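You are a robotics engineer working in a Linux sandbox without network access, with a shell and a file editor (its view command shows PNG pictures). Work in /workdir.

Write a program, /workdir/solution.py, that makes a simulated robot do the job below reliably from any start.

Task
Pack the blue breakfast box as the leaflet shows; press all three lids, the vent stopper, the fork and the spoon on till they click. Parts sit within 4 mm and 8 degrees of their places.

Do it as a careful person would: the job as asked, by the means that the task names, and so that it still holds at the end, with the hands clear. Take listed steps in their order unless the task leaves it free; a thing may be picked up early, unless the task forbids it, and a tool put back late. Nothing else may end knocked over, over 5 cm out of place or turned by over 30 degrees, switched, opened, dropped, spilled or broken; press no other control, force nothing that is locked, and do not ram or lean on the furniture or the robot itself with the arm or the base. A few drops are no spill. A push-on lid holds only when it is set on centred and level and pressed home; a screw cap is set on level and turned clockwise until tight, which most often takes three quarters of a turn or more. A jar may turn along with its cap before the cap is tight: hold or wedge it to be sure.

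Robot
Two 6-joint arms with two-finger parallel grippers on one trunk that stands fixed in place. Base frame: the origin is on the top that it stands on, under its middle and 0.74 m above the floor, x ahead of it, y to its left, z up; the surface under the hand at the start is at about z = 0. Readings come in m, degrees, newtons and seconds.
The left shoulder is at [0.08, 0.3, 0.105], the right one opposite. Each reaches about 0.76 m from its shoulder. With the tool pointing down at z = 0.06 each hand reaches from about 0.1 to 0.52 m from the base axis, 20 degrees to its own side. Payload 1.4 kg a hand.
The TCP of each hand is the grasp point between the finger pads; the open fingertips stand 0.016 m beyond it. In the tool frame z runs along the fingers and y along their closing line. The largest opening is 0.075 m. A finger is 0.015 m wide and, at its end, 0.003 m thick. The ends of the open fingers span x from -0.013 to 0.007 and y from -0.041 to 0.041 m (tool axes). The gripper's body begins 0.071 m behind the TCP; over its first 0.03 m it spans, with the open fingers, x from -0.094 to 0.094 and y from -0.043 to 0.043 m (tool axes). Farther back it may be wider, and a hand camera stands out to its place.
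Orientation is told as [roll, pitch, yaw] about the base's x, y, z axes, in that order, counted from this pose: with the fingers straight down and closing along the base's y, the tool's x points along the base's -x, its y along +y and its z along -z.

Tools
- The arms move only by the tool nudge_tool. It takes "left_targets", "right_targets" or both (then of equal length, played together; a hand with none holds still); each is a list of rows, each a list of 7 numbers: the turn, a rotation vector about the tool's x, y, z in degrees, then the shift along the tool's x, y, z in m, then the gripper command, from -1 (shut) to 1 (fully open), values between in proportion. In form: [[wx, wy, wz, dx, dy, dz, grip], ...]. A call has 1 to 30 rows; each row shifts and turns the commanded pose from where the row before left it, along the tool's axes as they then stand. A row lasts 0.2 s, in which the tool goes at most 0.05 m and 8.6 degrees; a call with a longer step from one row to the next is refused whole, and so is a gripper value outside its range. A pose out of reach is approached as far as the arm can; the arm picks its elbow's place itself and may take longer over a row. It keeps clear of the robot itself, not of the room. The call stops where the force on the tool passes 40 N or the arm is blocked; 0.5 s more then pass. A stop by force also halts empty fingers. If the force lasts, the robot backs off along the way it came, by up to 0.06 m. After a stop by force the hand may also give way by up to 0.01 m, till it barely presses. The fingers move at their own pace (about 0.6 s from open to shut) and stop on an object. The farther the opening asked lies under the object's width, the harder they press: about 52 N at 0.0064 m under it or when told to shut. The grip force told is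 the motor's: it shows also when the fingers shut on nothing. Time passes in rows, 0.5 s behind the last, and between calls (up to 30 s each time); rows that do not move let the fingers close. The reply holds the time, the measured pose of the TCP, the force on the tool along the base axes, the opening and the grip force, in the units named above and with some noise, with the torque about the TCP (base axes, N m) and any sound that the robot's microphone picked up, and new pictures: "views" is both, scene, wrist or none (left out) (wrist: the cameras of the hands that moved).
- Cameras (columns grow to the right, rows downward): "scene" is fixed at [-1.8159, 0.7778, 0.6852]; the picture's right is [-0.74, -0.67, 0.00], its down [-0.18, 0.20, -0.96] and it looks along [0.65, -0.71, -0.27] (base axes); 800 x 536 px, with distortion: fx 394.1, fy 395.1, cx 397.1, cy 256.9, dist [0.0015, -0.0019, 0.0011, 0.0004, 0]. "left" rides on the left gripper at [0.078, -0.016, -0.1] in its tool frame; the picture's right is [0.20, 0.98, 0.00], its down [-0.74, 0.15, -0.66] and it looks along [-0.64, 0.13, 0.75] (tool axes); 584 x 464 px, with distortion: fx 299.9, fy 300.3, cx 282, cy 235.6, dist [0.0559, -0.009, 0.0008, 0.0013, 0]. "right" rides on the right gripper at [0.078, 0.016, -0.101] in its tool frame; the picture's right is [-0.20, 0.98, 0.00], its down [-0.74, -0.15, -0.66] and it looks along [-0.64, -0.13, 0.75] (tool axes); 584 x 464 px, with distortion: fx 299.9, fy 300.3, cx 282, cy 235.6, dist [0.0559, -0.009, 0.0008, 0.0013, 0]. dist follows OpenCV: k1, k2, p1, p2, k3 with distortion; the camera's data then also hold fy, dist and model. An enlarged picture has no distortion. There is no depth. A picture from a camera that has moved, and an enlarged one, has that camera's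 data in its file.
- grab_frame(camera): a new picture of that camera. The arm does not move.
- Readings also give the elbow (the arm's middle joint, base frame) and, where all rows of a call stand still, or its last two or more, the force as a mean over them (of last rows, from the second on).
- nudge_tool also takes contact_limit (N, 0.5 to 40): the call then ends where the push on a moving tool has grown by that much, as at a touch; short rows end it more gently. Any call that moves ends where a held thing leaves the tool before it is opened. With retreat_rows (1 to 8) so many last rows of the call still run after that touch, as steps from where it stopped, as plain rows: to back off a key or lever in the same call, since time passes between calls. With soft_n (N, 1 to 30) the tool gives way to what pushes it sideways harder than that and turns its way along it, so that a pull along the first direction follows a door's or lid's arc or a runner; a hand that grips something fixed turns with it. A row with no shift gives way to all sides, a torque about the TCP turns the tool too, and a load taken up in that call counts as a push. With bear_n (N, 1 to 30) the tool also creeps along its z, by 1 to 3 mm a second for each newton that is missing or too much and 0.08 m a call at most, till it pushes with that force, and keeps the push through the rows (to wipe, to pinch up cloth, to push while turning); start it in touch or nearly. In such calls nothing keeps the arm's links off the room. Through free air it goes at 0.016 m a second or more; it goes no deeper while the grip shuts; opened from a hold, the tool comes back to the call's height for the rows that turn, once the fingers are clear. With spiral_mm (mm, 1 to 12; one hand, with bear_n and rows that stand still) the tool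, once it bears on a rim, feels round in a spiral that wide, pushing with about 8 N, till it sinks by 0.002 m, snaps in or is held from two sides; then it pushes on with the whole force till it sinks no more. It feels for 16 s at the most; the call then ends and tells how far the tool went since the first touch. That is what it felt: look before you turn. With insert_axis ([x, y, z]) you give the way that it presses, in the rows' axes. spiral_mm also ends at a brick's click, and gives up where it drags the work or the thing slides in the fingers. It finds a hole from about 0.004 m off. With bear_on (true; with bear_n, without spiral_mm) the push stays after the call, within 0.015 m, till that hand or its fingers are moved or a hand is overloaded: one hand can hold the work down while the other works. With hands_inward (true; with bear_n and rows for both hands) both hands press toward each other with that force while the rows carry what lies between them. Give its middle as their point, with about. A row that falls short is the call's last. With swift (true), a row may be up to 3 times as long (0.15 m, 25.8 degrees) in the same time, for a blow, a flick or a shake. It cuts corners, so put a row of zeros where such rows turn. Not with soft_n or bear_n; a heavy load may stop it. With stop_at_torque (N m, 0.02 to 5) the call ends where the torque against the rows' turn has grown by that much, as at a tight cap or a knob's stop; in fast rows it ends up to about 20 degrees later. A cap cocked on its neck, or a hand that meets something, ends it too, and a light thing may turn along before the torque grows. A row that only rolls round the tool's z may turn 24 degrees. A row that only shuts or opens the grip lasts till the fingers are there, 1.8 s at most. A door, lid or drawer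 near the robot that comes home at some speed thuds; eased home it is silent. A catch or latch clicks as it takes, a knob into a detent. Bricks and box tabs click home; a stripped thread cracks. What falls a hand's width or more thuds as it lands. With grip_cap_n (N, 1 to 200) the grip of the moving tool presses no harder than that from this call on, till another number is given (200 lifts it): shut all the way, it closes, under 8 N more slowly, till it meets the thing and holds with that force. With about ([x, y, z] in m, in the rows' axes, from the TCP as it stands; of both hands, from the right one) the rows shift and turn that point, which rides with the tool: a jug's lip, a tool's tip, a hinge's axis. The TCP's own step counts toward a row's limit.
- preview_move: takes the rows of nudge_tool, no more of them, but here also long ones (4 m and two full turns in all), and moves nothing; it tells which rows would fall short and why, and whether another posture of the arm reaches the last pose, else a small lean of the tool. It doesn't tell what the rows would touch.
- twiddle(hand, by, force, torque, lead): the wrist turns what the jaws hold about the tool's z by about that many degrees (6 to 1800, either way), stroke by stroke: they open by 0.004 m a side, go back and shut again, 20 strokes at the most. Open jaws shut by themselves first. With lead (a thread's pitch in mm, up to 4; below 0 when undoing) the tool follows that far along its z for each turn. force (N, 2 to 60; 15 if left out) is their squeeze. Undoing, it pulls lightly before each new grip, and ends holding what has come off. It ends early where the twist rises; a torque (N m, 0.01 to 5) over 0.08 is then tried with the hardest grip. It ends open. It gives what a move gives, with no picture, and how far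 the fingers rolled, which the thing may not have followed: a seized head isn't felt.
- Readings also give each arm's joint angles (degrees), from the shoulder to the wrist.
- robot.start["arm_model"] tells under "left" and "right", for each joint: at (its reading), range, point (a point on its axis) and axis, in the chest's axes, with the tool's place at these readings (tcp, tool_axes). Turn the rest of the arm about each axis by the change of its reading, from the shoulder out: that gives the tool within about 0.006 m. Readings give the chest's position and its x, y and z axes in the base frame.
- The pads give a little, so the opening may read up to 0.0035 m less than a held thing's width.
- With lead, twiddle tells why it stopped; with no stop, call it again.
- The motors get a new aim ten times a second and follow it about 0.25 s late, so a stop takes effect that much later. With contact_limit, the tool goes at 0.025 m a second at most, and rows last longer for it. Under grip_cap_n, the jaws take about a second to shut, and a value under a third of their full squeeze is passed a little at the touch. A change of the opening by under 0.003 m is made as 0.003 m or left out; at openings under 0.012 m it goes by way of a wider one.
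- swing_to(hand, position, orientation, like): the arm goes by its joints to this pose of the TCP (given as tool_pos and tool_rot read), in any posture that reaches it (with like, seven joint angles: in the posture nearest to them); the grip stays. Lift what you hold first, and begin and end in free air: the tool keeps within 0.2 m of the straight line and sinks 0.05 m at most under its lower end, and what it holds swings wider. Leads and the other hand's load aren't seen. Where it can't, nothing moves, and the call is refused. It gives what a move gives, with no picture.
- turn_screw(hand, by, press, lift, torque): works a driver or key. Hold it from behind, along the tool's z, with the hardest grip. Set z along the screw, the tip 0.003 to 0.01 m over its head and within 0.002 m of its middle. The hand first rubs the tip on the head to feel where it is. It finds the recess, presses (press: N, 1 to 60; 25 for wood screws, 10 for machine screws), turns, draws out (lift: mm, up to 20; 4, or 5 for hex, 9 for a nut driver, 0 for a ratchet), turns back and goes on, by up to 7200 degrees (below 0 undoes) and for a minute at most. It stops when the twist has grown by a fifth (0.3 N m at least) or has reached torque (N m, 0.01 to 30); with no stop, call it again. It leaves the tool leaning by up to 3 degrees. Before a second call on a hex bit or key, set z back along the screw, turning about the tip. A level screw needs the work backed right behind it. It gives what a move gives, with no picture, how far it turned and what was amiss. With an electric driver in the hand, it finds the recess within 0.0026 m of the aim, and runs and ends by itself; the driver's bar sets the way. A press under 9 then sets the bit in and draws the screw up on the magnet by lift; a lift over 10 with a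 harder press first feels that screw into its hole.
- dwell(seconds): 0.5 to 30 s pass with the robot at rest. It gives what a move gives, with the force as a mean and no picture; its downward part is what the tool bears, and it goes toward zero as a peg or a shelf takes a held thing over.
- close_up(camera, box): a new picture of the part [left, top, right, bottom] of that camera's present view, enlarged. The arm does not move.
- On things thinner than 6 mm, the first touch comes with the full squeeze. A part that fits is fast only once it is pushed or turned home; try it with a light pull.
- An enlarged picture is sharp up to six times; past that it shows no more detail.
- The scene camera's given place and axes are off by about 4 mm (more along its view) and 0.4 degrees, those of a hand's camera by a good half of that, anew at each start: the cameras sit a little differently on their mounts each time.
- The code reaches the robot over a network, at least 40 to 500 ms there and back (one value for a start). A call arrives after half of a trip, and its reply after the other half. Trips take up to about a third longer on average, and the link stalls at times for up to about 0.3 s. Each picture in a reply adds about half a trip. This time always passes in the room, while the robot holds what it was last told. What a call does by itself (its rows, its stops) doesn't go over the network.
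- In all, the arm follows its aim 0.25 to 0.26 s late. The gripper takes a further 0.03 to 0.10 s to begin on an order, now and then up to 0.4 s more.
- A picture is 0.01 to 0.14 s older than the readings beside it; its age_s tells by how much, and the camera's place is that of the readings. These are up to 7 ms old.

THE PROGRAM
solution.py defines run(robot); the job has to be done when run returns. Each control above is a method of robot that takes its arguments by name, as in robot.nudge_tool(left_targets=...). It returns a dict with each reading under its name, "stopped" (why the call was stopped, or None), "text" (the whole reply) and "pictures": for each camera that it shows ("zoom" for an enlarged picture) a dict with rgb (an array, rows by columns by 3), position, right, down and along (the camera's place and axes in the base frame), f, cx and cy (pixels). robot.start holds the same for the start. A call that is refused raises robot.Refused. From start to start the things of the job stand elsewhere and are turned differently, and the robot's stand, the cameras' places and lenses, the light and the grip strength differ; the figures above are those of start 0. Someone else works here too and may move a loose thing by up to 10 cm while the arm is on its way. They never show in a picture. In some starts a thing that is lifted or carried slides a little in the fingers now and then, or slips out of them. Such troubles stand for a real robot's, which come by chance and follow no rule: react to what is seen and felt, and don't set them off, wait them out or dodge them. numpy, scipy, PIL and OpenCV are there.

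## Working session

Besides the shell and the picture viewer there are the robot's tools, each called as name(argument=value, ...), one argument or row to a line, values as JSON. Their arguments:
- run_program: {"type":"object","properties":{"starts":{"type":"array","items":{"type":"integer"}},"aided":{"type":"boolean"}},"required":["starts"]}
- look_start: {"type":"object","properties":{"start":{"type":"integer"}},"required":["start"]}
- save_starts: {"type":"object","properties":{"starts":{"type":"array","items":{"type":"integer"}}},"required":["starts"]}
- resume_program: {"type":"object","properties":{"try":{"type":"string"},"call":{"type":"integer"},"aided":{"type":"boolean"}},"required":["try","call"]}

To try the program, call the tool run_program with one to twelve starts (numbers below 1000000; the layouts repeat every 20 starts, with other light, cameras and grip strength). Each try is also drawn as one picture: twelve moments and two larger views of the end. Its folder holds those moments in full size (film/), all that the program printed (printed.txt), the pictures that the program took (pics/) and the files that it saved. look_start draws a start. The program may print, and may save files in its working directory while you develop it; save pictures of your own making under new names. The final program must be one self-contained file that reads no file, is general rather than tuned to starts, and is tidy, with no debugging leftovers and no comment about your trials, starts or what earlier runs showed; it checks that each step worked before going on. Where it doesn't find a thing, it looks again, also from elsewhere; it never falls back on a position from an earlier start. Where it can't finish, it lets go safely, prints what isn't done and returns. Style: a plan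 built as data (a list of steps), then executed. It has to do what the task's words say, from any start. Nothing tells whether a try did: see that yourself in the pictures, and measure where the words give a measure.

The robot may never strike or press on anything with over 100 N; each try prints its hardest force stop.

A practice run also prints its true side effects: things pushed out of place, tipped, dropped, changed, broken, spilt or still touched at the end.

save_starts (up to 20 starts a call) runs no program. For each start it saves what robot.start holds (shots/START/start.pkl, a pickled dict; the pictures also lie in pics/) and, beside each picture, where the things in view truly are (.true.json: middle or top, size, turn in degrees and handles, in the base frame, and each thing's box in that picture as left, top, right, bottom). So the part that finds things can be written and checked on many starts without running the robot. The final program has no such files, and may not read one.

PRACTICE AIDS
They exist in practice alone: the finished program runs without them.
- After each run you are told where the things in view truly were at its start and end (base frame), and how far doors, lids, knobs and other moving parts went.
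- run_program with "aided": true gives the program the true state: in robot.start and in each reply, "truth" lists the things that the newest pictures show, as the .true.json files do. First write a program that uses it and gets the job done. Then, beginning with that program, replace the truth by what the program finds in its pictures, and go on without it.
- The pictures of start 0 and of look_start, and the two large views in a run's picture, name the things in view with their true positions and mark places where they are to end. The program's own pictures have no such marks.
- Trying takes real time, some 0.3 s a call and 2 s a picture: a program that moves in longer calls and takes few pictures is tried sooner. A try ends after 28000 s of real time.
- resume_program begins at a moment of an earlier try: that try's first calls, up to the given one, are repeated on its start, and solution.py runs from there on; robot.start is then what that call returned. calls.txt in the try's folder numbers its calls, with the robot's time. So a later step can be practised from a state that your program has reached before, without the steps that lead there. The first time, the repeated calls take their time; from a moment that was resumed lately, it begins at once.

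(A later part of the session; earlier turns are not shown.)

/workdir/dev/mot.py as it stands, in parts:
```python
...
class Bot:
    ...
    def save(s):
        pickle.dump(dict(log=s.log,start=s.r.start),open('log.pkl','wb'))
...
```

View /workdir/runs/163_start592/film.png

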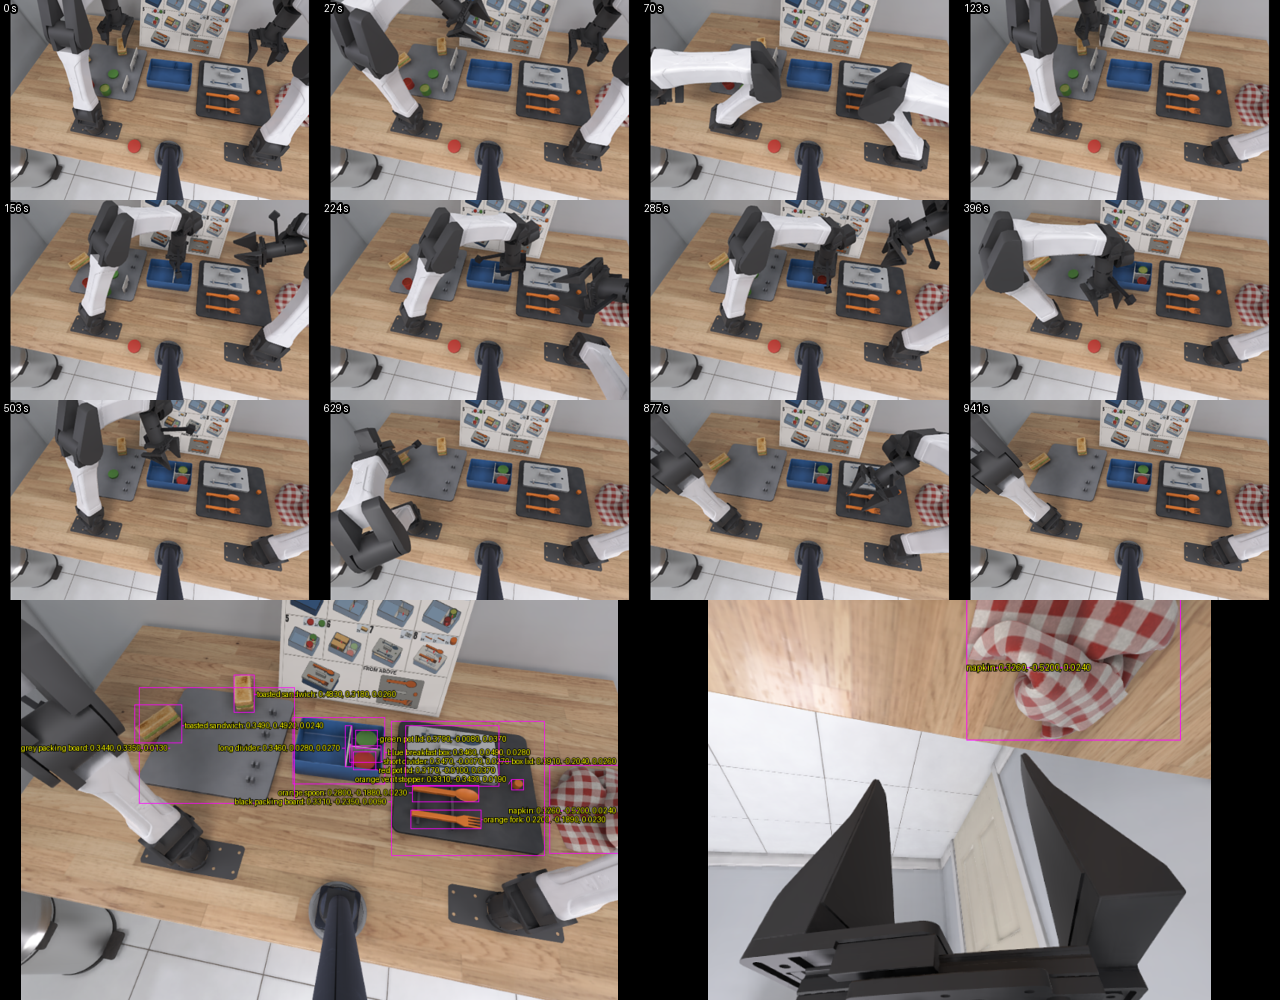

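View /workdir/runs/163_start597/film.png

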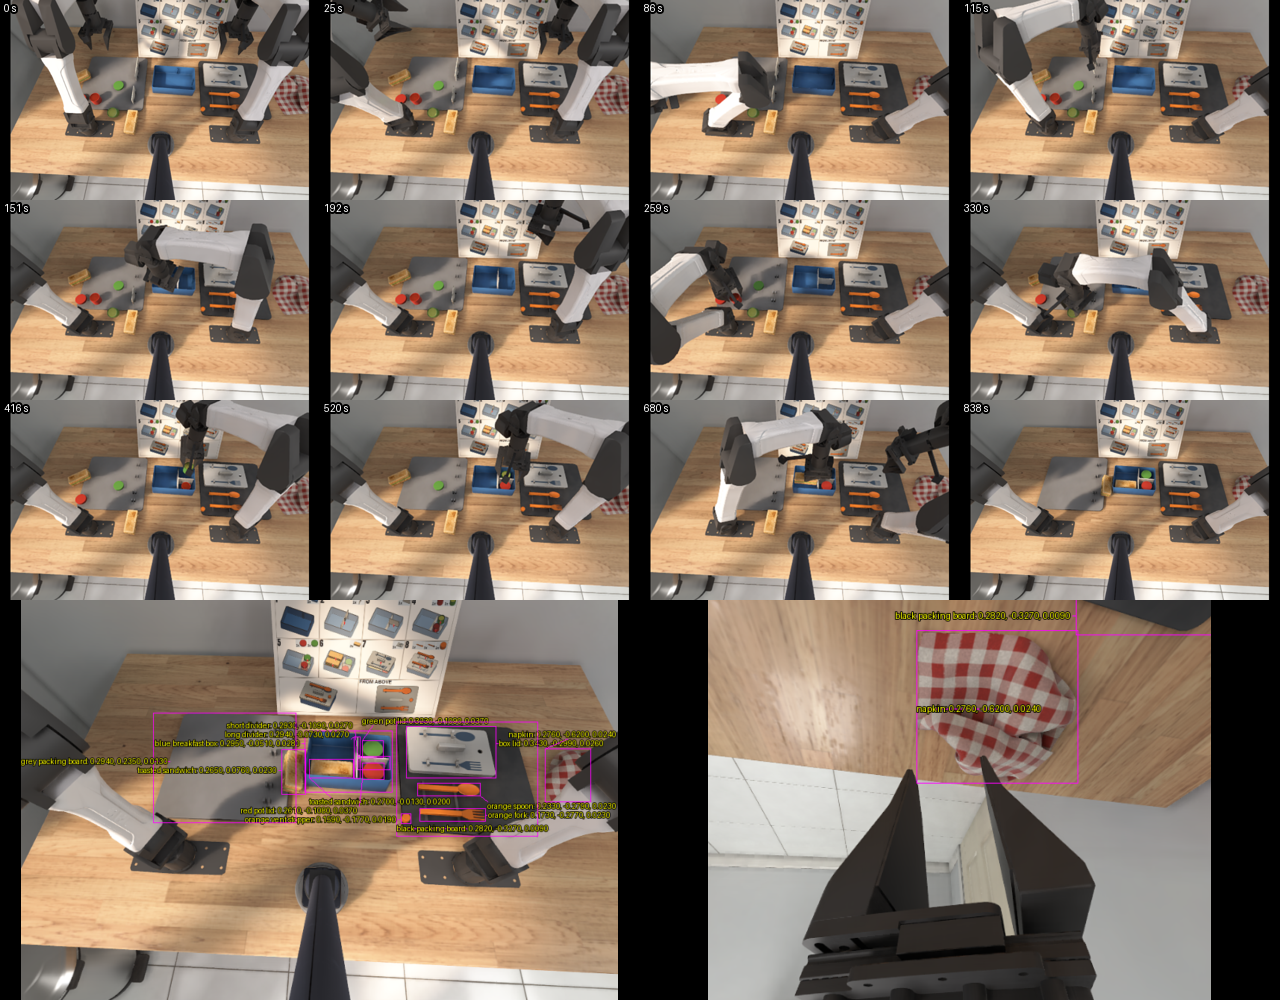

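run_program(
  starts=[594,596,599,603,605,608],
)

```text
start 594: the program ran to its end; ended at 1182 s after 584 calls; force stops 0; side effects: none; picture: runs/164_start594/film.png
truly, at the start (base frame, m): blue breakfast box middle [0.245, -0.002, 0.028], turned -102.0 degrees; long divider middle [0.354, 0.178, 0.033], turned -90.0 degrees; short divider middle [0.209, 0.18, 0.033], turned 0.0 degrees; green dip pot middle [0.16, 0.422, 0.028], turned 93.0 degrees; red dip pot middle [0.184, 0.345, 0.028], turned -90.0 degrees; toasted sandwich middle [0.45, 0.311, 0.024], turned 117.0 degrees; toasted sandwich middle [0.376, 0.444, 0.024], turned -37.0 degrees; green pot lid middle [0.264, 0.26, 0.015], turned -90.0 degrees; red pot lid middle [0.078, 0.155, 0.005], turned 89.0 degrees; box lid middle [0.403, -0.346, 0.026], turned 12.0 degrees; orange vent stopper middle [0.131, -0.173, 0.019], turned 64.0 degrees; orange fork middle [0.171, -0.258, 0.023], turned -88.0 degrees; orange spoon middle [0.231, -0.256, 0.023], turned -88.0 degrees; grey packing board middle [0.294, 0.285, 0.013], turned -90.0 degrees; black packing board middle [0.282, -0.301, 0.009], turned -88.0 degrees; napkin middle [0.276, -0.57, 0.024], its own corners [[0.283, -0.585, 0.001], [0.339, -0.651, 0.005], [0.352, -0.579, 0.031], [0.157, -0.483, 0.003]], 23% lying open
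truly, at the end (base frame, m): blue breakfast box middle [0.245, -0.004, 0.028], turned -102.0 degrees; long divider middle [0.24, -0.026, 0.027], turned -102.0 degrees; toasted sandwich middle [0.227, 0.039, 0.02], turned -101.0 degrees; toasted sandwich middle [0.279, 0.028, 0.02], turned -101.0 degrees; box lid middle [0.245, -0.004, 0.064], turned -102.0 degrees; orange vent stopper middle [0.23, -0.077, 0.063], turned 139.0 degrees; orange fork middle [0.203, 0.005, 0.068], turned -101.0 degrees; orange spoon middle [0.287, -0.012, 0.068], turned -102.0 degrees; napkin middle [0.276, -0.57, 0.024], its own corners [[0.283, -0.585, 0.001], [0.339, -0.651, 0.005], [0.352, -0.579, 0.031], [0.157, -0.483, 0.003]], 23% lying open; black packing board middle [0.282, -0.301, 0.009], turned -88.0 degrees; grey packing board middle [0.294, 0.285, 0.013], turned -90.0 degrees

start 596: the program ran to its end; ended at 1027 s after 510 calls; force stops 0; side effects: none; picture: runs/164_start596/film.png
truly, at the start (base frame, m): blue breakfast box middle [0.317, -0.078, 0.028], turned -104.0 degrees; long divider middle [0.404, 0.128, 0.033], turned -90.0 degrees; short divider middle [0.259, 0.13, 0.033], turned 0.0 degrees; green dip pot middle [0.175, 0.103, 0.023], turned -60.0 degrees; red dip pot middle [0.234, 0.295, 0.028], turned -90.0 degrees; toasted sandwich middle [0.394, 0.323, 0.026], turned 179.0 degrees; toasted sandwich middle [0.419, 0.218, 0.026], turned 0.0 degrees; green pot lid middle [0.314, 0.21, 0.015], turned -90.0 degrees; red pot lid middle [0.285, 0.391, 0.013], turned 1.0 degrees; box lid middle [0.404, -0.325, 0.026], turned -90.0 degrees; orange fork middle [0.234, -0.309, 0.023], turned -90.0 degrees; orange spoon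 middle [0.294, -0.308, 0.023], turned -90.0 degrees; black packing board middle [0.344, -0.355, 0.009], turned -90.0 degrees; grey packing board middle [0.344, 0.235, 0.013], turned -90.0 degrees; leaflet middle [0.608, -0.072, 0.133], turned -87.0 degrees; napkin middle [0.326, -0.62, 0.024], its own corners [[0.333, -0.635, 0.001], [0.389, -0.701, 0.005], [0.402, -0.629, 0.031], [0.207, -0.533, 0.003]], 23% lying open
truly, at the end (base frame, m): blue breakfast box middle [0.316, -0.08, 0.028], turned -104.0 degrees; long divider middle [0.31, -0.101, 0.027], turned -104.0 degrees; toasted sandwich middle [0.298, -0.037, 0.02], turned 76.0 degrees; toasted sandwich middle [0.351, -0.051, 0.02], turned -104.0 degrees; box lid middle [0.316, -0.08, 0.064], turned -104.0 degrees; orange vent stopper middle [0.298, -0.152, 0.063], turned 0.0 degrees; orange fork middle [0.274, -0.069, 0.068], turned -104.0 degrees; orange spoon middle [0.357, -0.09, 0.068], turned -104.0 degrees; napkin middle [0.326, -0.62, 0.024], its own corners [[0.333, -0.635, 0.001], [0.389, -0.701, 0.005], [0.402, -0.629, 0.031], [0.207, -0.533, 0.003]], 23% lying open; black packing board middle [0.344, -0.355, 0.009], turned -90.0 degrees; grey packing board middle [0.344, 0.235, 0.013], turned -90.0 degrees

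start 599: the program ran to its end; ended at 1044 s after 538 calls; force stops 0; side effects: none; picture: runs/164_start599/film.png
truly, at the start (base frame, m): blue breakfast box middle [0.296, -0.055, 0.028], turned -79.0 degrees; long divider middle [0.404, 0.128, 0.033], turned -90.0 degrees; short divider middle [0.259, 0.13, 0.033], turned 0.0 degrees; green dip pot middle [0.406, 0.242, 0.028], turned -62.0 degrees; red dip pot middle [0.234, 0.295, 0.028], turned -90.0 degrees; toasted sandwich middle [0.434, 0.345, 0.026], turned 129.0 degrees; toasted sandwich middle [0.268, 0.378, 0.026], turned 150.0 degrees; red pot lid middle [0.503, 0.238, 0.013], turned -25.0 degrees; box lid middle [0.394, -0.314, 0.026], turned -92.0 degrees; orange fork middle [0.225, -0.29, 0.023], turned -92.0 degrees; orange spoon middle [0.285, -0.292, 0.023], turned -92.0 degrees; grey packing board middle [0.344, 0.235, 0.013], turned -90.0 degrees; black packing board middle [0.333, -0.341, 0.009], turned -92.0 degrees; leaflet middle [0.596, -0.06, 0.133], turned -90.0 degrees; napkin middle [0.326, -0.62, 0.024], its own corners [[0.333, -0.635, 0.001], [0.389, -0.701, 0.005], [0.402, -0.629, 0.031], [0.207, -0.533, 0.003]], 23% lying open; black parts board middle [0.384, 0.25, -0.271], turned -90.0 degrees
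truly, at the end (base frame, m): blue breakfast box middle [0.296, -0.057, 0.028], turned -80.0 degrees; long divider middle [0.3, -0.079, 0.027], turned -79.0 degrees; green dip pot middle [0.337, -0.109, 0.022], turned 175.0 degrees; toasted sandwich middle [0.262, -0.025, 0.02], turned 100.0 degrees; toasted sandwich middle [0.315, -0.015, 0.02], turned 101.0 degrees; red pot lid middle [0.275, -0.119, 0.037], turned -33.0 degrees; box lid middle [0.296, -0.057, 0.064], turned -79.0 degrees; orange vent stopper middle [0.309, -0.13, 0.063], turned 78.0 degrees; orange fork middle [0.254, -0.065, 0.068], turned -79.0 degrees; orange spoon middle [0.338, -0.049, 0.068], turned -79.0 degrees; napkin middle [0.326, -0.62, 0.024], its own corners [[0.333, -0.635, 0.001], [0.389, -0.701, 0.005], [0.402, -0.629, 0.031], [0.207, -0.533, 0.003]], 23% lying open; black packing board middle [0.333, -0.341, 0.009], turned -92.0 degrees; grey packing board middle [0.344, 0.235, 0.013], turned -90.0 degrees

start 603: the program ran to its end; ended at 1209 s after 574 calls; force stops 0; side effects: none; picture: runs/164_start603/film.png
truly, at the start (base frame, m): blue breakfast box middle [0.281, -0.025, 0.028], turned -107.0 degrees; long divider middle [0.354, 0.178, 0.033], turned -90.0 degrees; short divider middle [0.209, 0.18, 0.033], turned 0.0 degrees; green dip pot middle [0.382, 0.473, 0.021], turned 175.0 degrees; red dip pot middle [0.184, 0.345, 0.028], turned -90.0 degrees; toasted sandwich middle [0.405, 0.367, 0.026], turned -7.0 degrees; toasted sandwich middle [0.373, 0.291, 0.026], turned -170.0 degrees; red pot lid middle [0.131, 0.182, 0.012], turned 78.0 degrees; box lid middle [0.342, -0.275, 0.026], turned -88.0 degrees; orange fork middle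 [0.172, -0.264, 0.023], turned -88.0 degrees; orange spoon middle [0.232, -0.262, 0.023], turned -88.0 degrees; grey packing board middle [0.294, 0.285, 0.013], turned -90.0 degrees; black packing board middle [0.283, -0.307, 0.009], turned -88.0 degrees; leaflet middle [0.566, -0.034, 0.133], turned -91.0 degrees; napkin middle [0.276, -0.57, 0.024], its own corners [[0.283, -0.585, 0.001], [0.339, -0.651, 0.005], [0.352, -0.579, 0.031], [0.157, -0.483, 0.003]], 23% lying open; white salad board middle [0.266, -0.31, -0.158], turned -90.0 degrees
truly, at the end (base frame, m): blue breakfast box middle [0.279, -0.029, 0.028], turned -107.0 degrees; long divider middle [0.272, -0.05, 0.027], turned -107.0 degrees; green dip pot middle [0.293, -0.093, 0.022], turned -31.0 degrees; toasted sandwich middle [0.263, 0.015, 0.02], turned -107.0 degrees; toasted sandwich middle [0.314, -0.001, 0.02], turned -107.0 degrees; box lid middle [0.279, -0.029, 0.064], turned -107.0 degrees; orange vent stopper middle [0.258, -0.1, 0.063], turned 126.0 degrees; orange fork middle [0.238, -0.016, 0.068], turned -107.0 degrees; orange spoon middle [0.32, -0.041, 0.068], turned -107.0 degrees; napkin middle [0.276, -0.57, 0.024], its own corners [[0.283, -0.585, 0.001], [0.339, -0.651, 0.005], [0.352, -0.579, 0.031], [0.157, -0.483, 0.003]], 23% lying open; black packing board middle [0.283, -0.307, 0.009], turned -88.0 degrees; grey packing board middle [0.294, 0.285, 0.013], turned -90.0 degrees; white salad board middle [0.266, -0.31, -0.158], turned -90.0 degrees

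start 605: the program ran to its end; ended at 1134 s after 522 calls; force stops 0; side effects: none; picture: runs/164_start605/film.png
truly, at the start (base frame, m): blue breakfast box middle [0.341, -0.057, 0.028], turned -98.0 degrees; long divider middle [0.404, 0.128, 0.033], turned -90.0 degrees; short divider middle [0.259, 0.13, 0.033], turned 0.0 degrees; green dip pot middle [0.385, 0.295, 0.028], turned -43.0 degrees; red dip pot middle [0.234, 0.295, 0.028], turned -90.0 degrees; toasted sandwich middle [0.484, 0.338, 0.026], turned 50.0 degrees; toasted sandwich middle [0.334, 0.4, 0.023], turned -78.0 degrees; red pot lid middle [0.134, 0.182, 0.005], turned -126.0 degrees; box lid middle [0.378, -0.319, 0.026], turned -88.0 degrees; orange fork middle [0.207, -0.31, 0.023], turned -88.0 degrees; orange spoon middle [0.267, -0.307, 0.023], turned -88.0 degrees; grey packing board middle [0.344, 0.235, 0.013], turned -90.0 degrees; black packing board middle [0.319, -0.352, 0.009], turned -88.0 degrees; leaflet middle [0.607, -0.068, 0.133], turned -87.0 degrees; napkin middle [0.326, -0.62, 0.024], its own corners [[0.333, -0.635, 0.001], [0.389, -0.701, 0.005], [0.402, -0.629, 0.031], [0.207, -0.533, 0.003]], 23% lying open; black parts board middle [0.384, 0.25, -0.271], turned -90.0 degrees
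truly, at the end (base frame, m): blue breakfast box middle [0.341, -0.058, 0.028], turned -98.0 degrees; long divider middle [0.339, -0.08, 0.027], turned -98.0 degrees; green dip pot middle [0.364, -0.12, 0.022], turned -127.0 degrees; toasted sandwich middle [0.374, -0.024, 0.02], turned -98.0 degrees; toasted sandwich middle [0.32, -0.019, 0.02], turned 82.0 degrees; box lid middle [0.341, -0.058, 0.064], turned -98.0 degrees; orange vent stopper middle [0.331, -0.132, 0.063], turned 66.0 degrees; orange fork middle [0.299, -0.052, 0.068], turned -98.0 degrees; orange spoon middle [0.384, -0.064, 0.068], turned -98.0 degrees; napkin middle [0.326, -0.62, 0.024], its own corners [[0.333, -0.635, 0.001], [0.389, -0.701, 0.005], [0.402, -0.629, 0.031], [0.207, -0.533, 0.003]], 23% lying open; black packing board middle [0.319, -0.352, 0.009], turned -88.0 degrees; grey packing board middle [0.344, 0.235, 0.013], turned -90.0 degrees

start 608: the program ran to its end; ended at 946 s after 526 calls; force stops 0; side effects: none; picture: runs/164_start608/film.png
truly, at the start (base frame, m): blue breakfast box middle [0.301, -0.072, 0.028], turned -95.0 degrees; long divider middle [0.404, 0.128, 0.033], turned -90.0 degrees; short divider middle [0.259, 0.13, 0.033], turned 0.0 degrees; green dip pot middle [0.385, 0.397, 0.024], turned 157.0 degrees; red dip pot middle [0.234, 0.295, 0.028], turned -90.0 degrees; toasted sandwich middle [0.22, 0.391, 0.025], turned 165.0 degrees; toasted sandwich middle [0.493, 0.198, 0.026], turned 165.0 degrees; green pot lid middle [0.314, 0.21, 0.015], turned -90.0 degrees; red pot lid middle [0.189, 0.091, 0.011], turned 85.0 degrees; box lid middle [0.384, -0.321, 0.026], turned -91.0 degrees; orange fork middle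 [0.214, -0.303, 0.023], turned -91.0 degrees; orange spoon middle [0.274, -0.304, 0.023], turned -91.0 degrees; grey packing board middle [0.344, 0.235, 0.013], turned -90.0 degrees; black packing board middle [0.324, -0.351, 0.009], turned -91.0 degrees; leaflet middle [0.596, -0.06, 0.133], turned -90.0 degrees; napkin middle [0.326, -0.62, 0.024], its own corners [[0.333, -0.635, 0.001], [0.389, -0.701, 0.005], [0.402, -0.629, 0.031], [0.207, -0.533, 0.003]], 23% lying open
truly, at the end (base frame, m): blue breakfast box middle [0.301, -0.076, 0.028], turned -96.0 degrees; long divider middle [0.299, -0.098, 0.027], turned -96.0 degrees; green dip pot middle [0.326, -0.137, 0.022], turned 35.0 degrees; toasted sandwich middle [0.332, -0.041, 0.02], turned 85.0 degrees; box lid middle [0.301, -0.076, 0.064], turned -95.0 degrees; orange vent stopper middle [0.294, -0.15, 0.063], turned -30.0 degrees; orange fork middle [0.259, -0.072, 0.068], turned -95.0 degrees; orange spoon middle [0.344, -0.08, 0.068], turned -95.0 degrees; napkin middle [0.326, -0.62, 0.024], its own corners [[0.333, -0.635, 0.001], [0.389, -0.701, 0.005], [0.402, -0.629, 0.031], [0.207, -0.533, 0.003]], 23% lying open; black packing board middle [0.324, -0.351, 0.009], turned -91.0 degrees; grey packing board middle [0.344, 0.235, 0.013], turned -90.0 degrees
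```

```bash
cd /workdir; cmp solution.py dev/standalone_163.py && echo same; wc -c runs/16[34]_*/printed.txt | awk '$1>1'; python - <<'EOF'
import numpy as np
# box x,y,turn ; parts (kind,x,y,turn) from the reported end poses
R={604:(323,31,-73,'d 329 11 -73;s 338 75 108;s 286 60 -73;p 369 -16 0;l 323 31 -73;v 345 -40 0;c 282 19 -72;c 364 44 -73'),
607:(309,29,-91,'d 308 7 -91;p 338 -29 0;s 337 66 89;s 283 69 -91;l 309 29 -91;v 308 -45 0;c 266 31 -92;c 352 29 -91'),
601:(325,14,-97,'d 323 -7 -97;s 357 49 83;p 348 -47 0;l 325 14 -96;v 317 -59 0;c 282 20 -97;c 368 10 -96'),
602:(324,-49,-97,'d 322 -70 -97;s 303 -8 -97;p 286 -101 0;l 324 -49 -97;v 315 -122 0;c 281 -43 -98;c 367 -54 -97'),
606:(285,208,-90,'d 285 187 -90;p 314 150 0;p 254 150 0;s 312 246 91;s 259 245 90;l 285 208 -90;v 285 135 0;c 242 209 -90;c 328 209 -90'),
598:(339,-66,-114,'d 330 -86 -114;s 330 -22 -113;s 378 -44 -114;l 339 -66 -114;v 308 -134 0;c 300 -48 -114;c 378 -84 -114'),
600:(306,-47,-98,'d 304 -69 -98;s 285 -5 83;l 306 -47 -98;v 296 -121 0;c 264 -41 -98;c 349 -52 -97'),
624:(321,32,-73,'d 327 11 -73;s 337 76 108;s 285 60 108;p 369 -14 0;l 321 32 -73;v 343 -39 0;c 280 20 -72;c 362 45 -73'),
593:(344,138,-90,'d 343 117 -90;p 373 81 0;s 316 175 -90;p 311 81 0;l 344 138 -91;v 343 64 0;c 301 139 -91;c 387 139 -90'),
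595:(326,59,-98,'d 322 37 -98;p 348 -3 0;s 304 100 81;l 326 59 -98;v 315 -14 0;c 284 66 -98;c 369 53 -98'),
594:(245,-4,-102,'d 240 -26 -102;s 227 39 -101;s 279 28 -101;l 245 -4 -102;v 230 -77 0;c 203 5 -101;c 287 -12 -102'),
596:(316,-80,-104,'d 310 -101 -104;s 298 -37 76;s 351 -51 -104;l 316 -80 -104;v 298 -152 0;c 274 -69 -104;c 357 -90 -104'),
599:(296,-57,-80,'d 300 -79 -79;p 337 -109 0;s 262 -25 100;s 315 -15 101;p 275 -119 0;l 296 -57 -79;v 309 -130 0;c 254 -65 -79;c 338 -49 -79'),
603:(279,-29,-107,'d 272 -50 -107;p 293 -93 0;s 263 15 -107;s 314 -1 -107;l 279 -29 -107;v 258 -100 0;c 238 -16 -107;c 320 -41 -107'),
605:(341,-58,-98,'d 339 -80 -98;p 364 -120 0;s 374 -24 -98;s 320 -19 82;l 341 -58 -98;v 331 -132 0;c 299 -52 -98;c 384 -64 -98'),
608:(301,-76,-96,'d 299 -98 -96;p 326 -137 0;s 332 -41 85;l 301 -76 -95;v 294 -150 0;c 259 -72 -95;c 344 -80 -95')}
S=dict(d=(22,0),p=(58,30.5),s=(-37.5,27),l=(0,0),v=(74,0),c=(0,43))
for k,(x,y,a,t) in R.items():
    c,s=np.cos(np.radians(a)),np.sin(np.radians(a)); o=[];r=[]
    for p in t.split(';'):
        n,*v=p.split(); px,py,pa=map(float,v); u,w=c*(px-x)+s*(py-y),-s*(px-x)+c*(py-y)
        o.append(np.hypot(u-S[n][0],abs(w)-S[n][1])); r.append(0 if n in 'pv' else abs((pa-a+90)%180-90))
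    print(k,'%.1f mm %.0f deg'%(max(o),max(r)))
from PIL import Image
import glob
fs=sorted(glob.glob('runs/164_*/film.png'))+[f'runs/163_start{s}/film.png' for s in (600,624,593,595)]
M=Image.new('RGB',(1500,1000))
for i,f in enumerate(fs):
    im=Image.open(f); M.paste(im.crop((960,400,1280,600)).crop((60,20,260,150)).resize((375,244),Image.LANCZOS),(i%4*375,i//4*250))
M.crop((0,0,1500,750)).save('v/a.png')
EOF
```

```text
same
123 runs/163_start592/printed.txt
120 runs/163_start597/printed.txt
243 total
604 1.1 mm 1 deg
607 2.1 mm 1 deg
601 1.3 mm 1 deg
602 2.0 mm 1 deg
606 1.5 mm 1 deg
598 1.6 mm 1 deg
600 1.2 mm 1 deg
624 2.0 mm 1 deg
593 2.7 mm 1 deg
595 1.2 mm 1 deg
594 1.0 mm 1 deg
596 0.9 mm 0 deg
599 1.1 mm 1 deg
603 1.8 mm 0 deg
605 2.0 mm 0 deg
608 0.9 mm 1 deg
```

View /workdir/v/a.png

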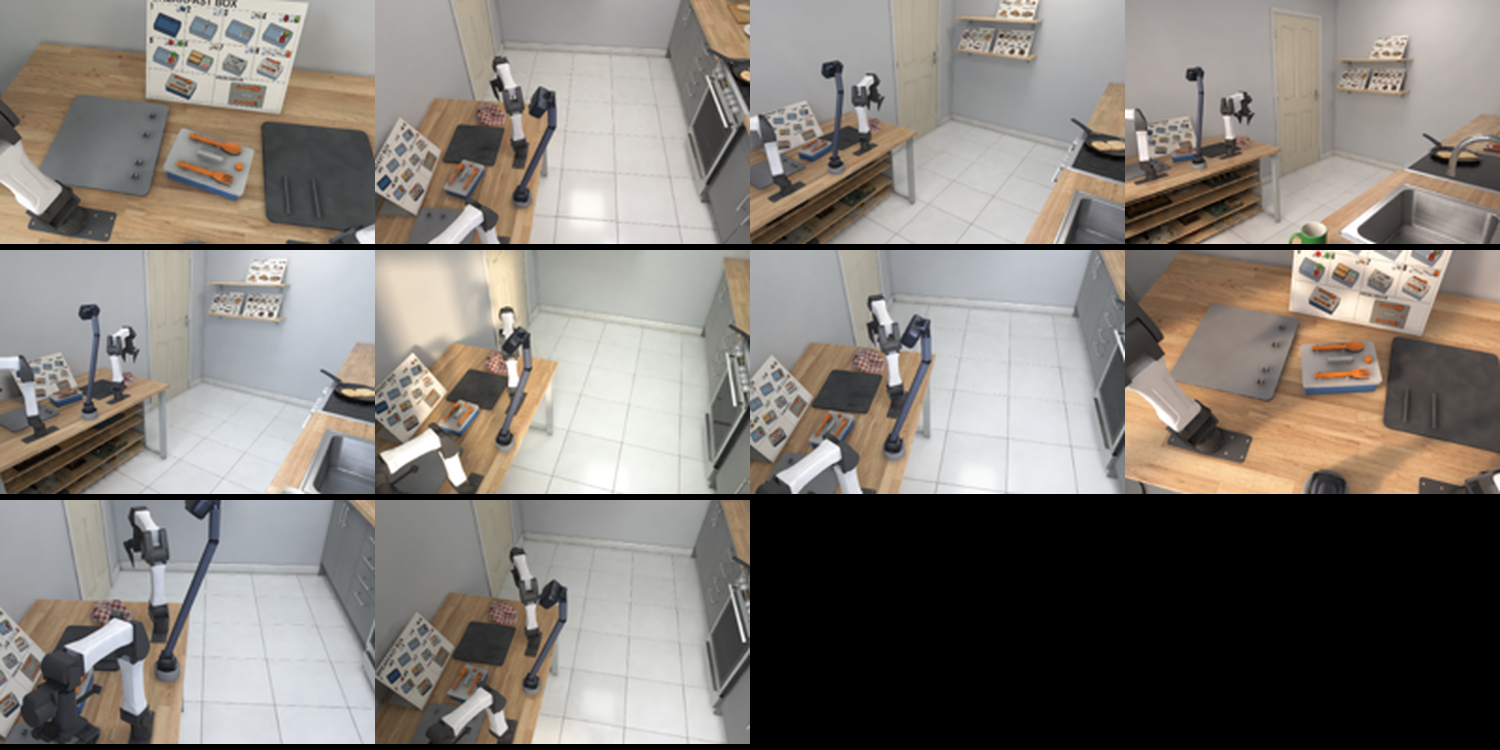

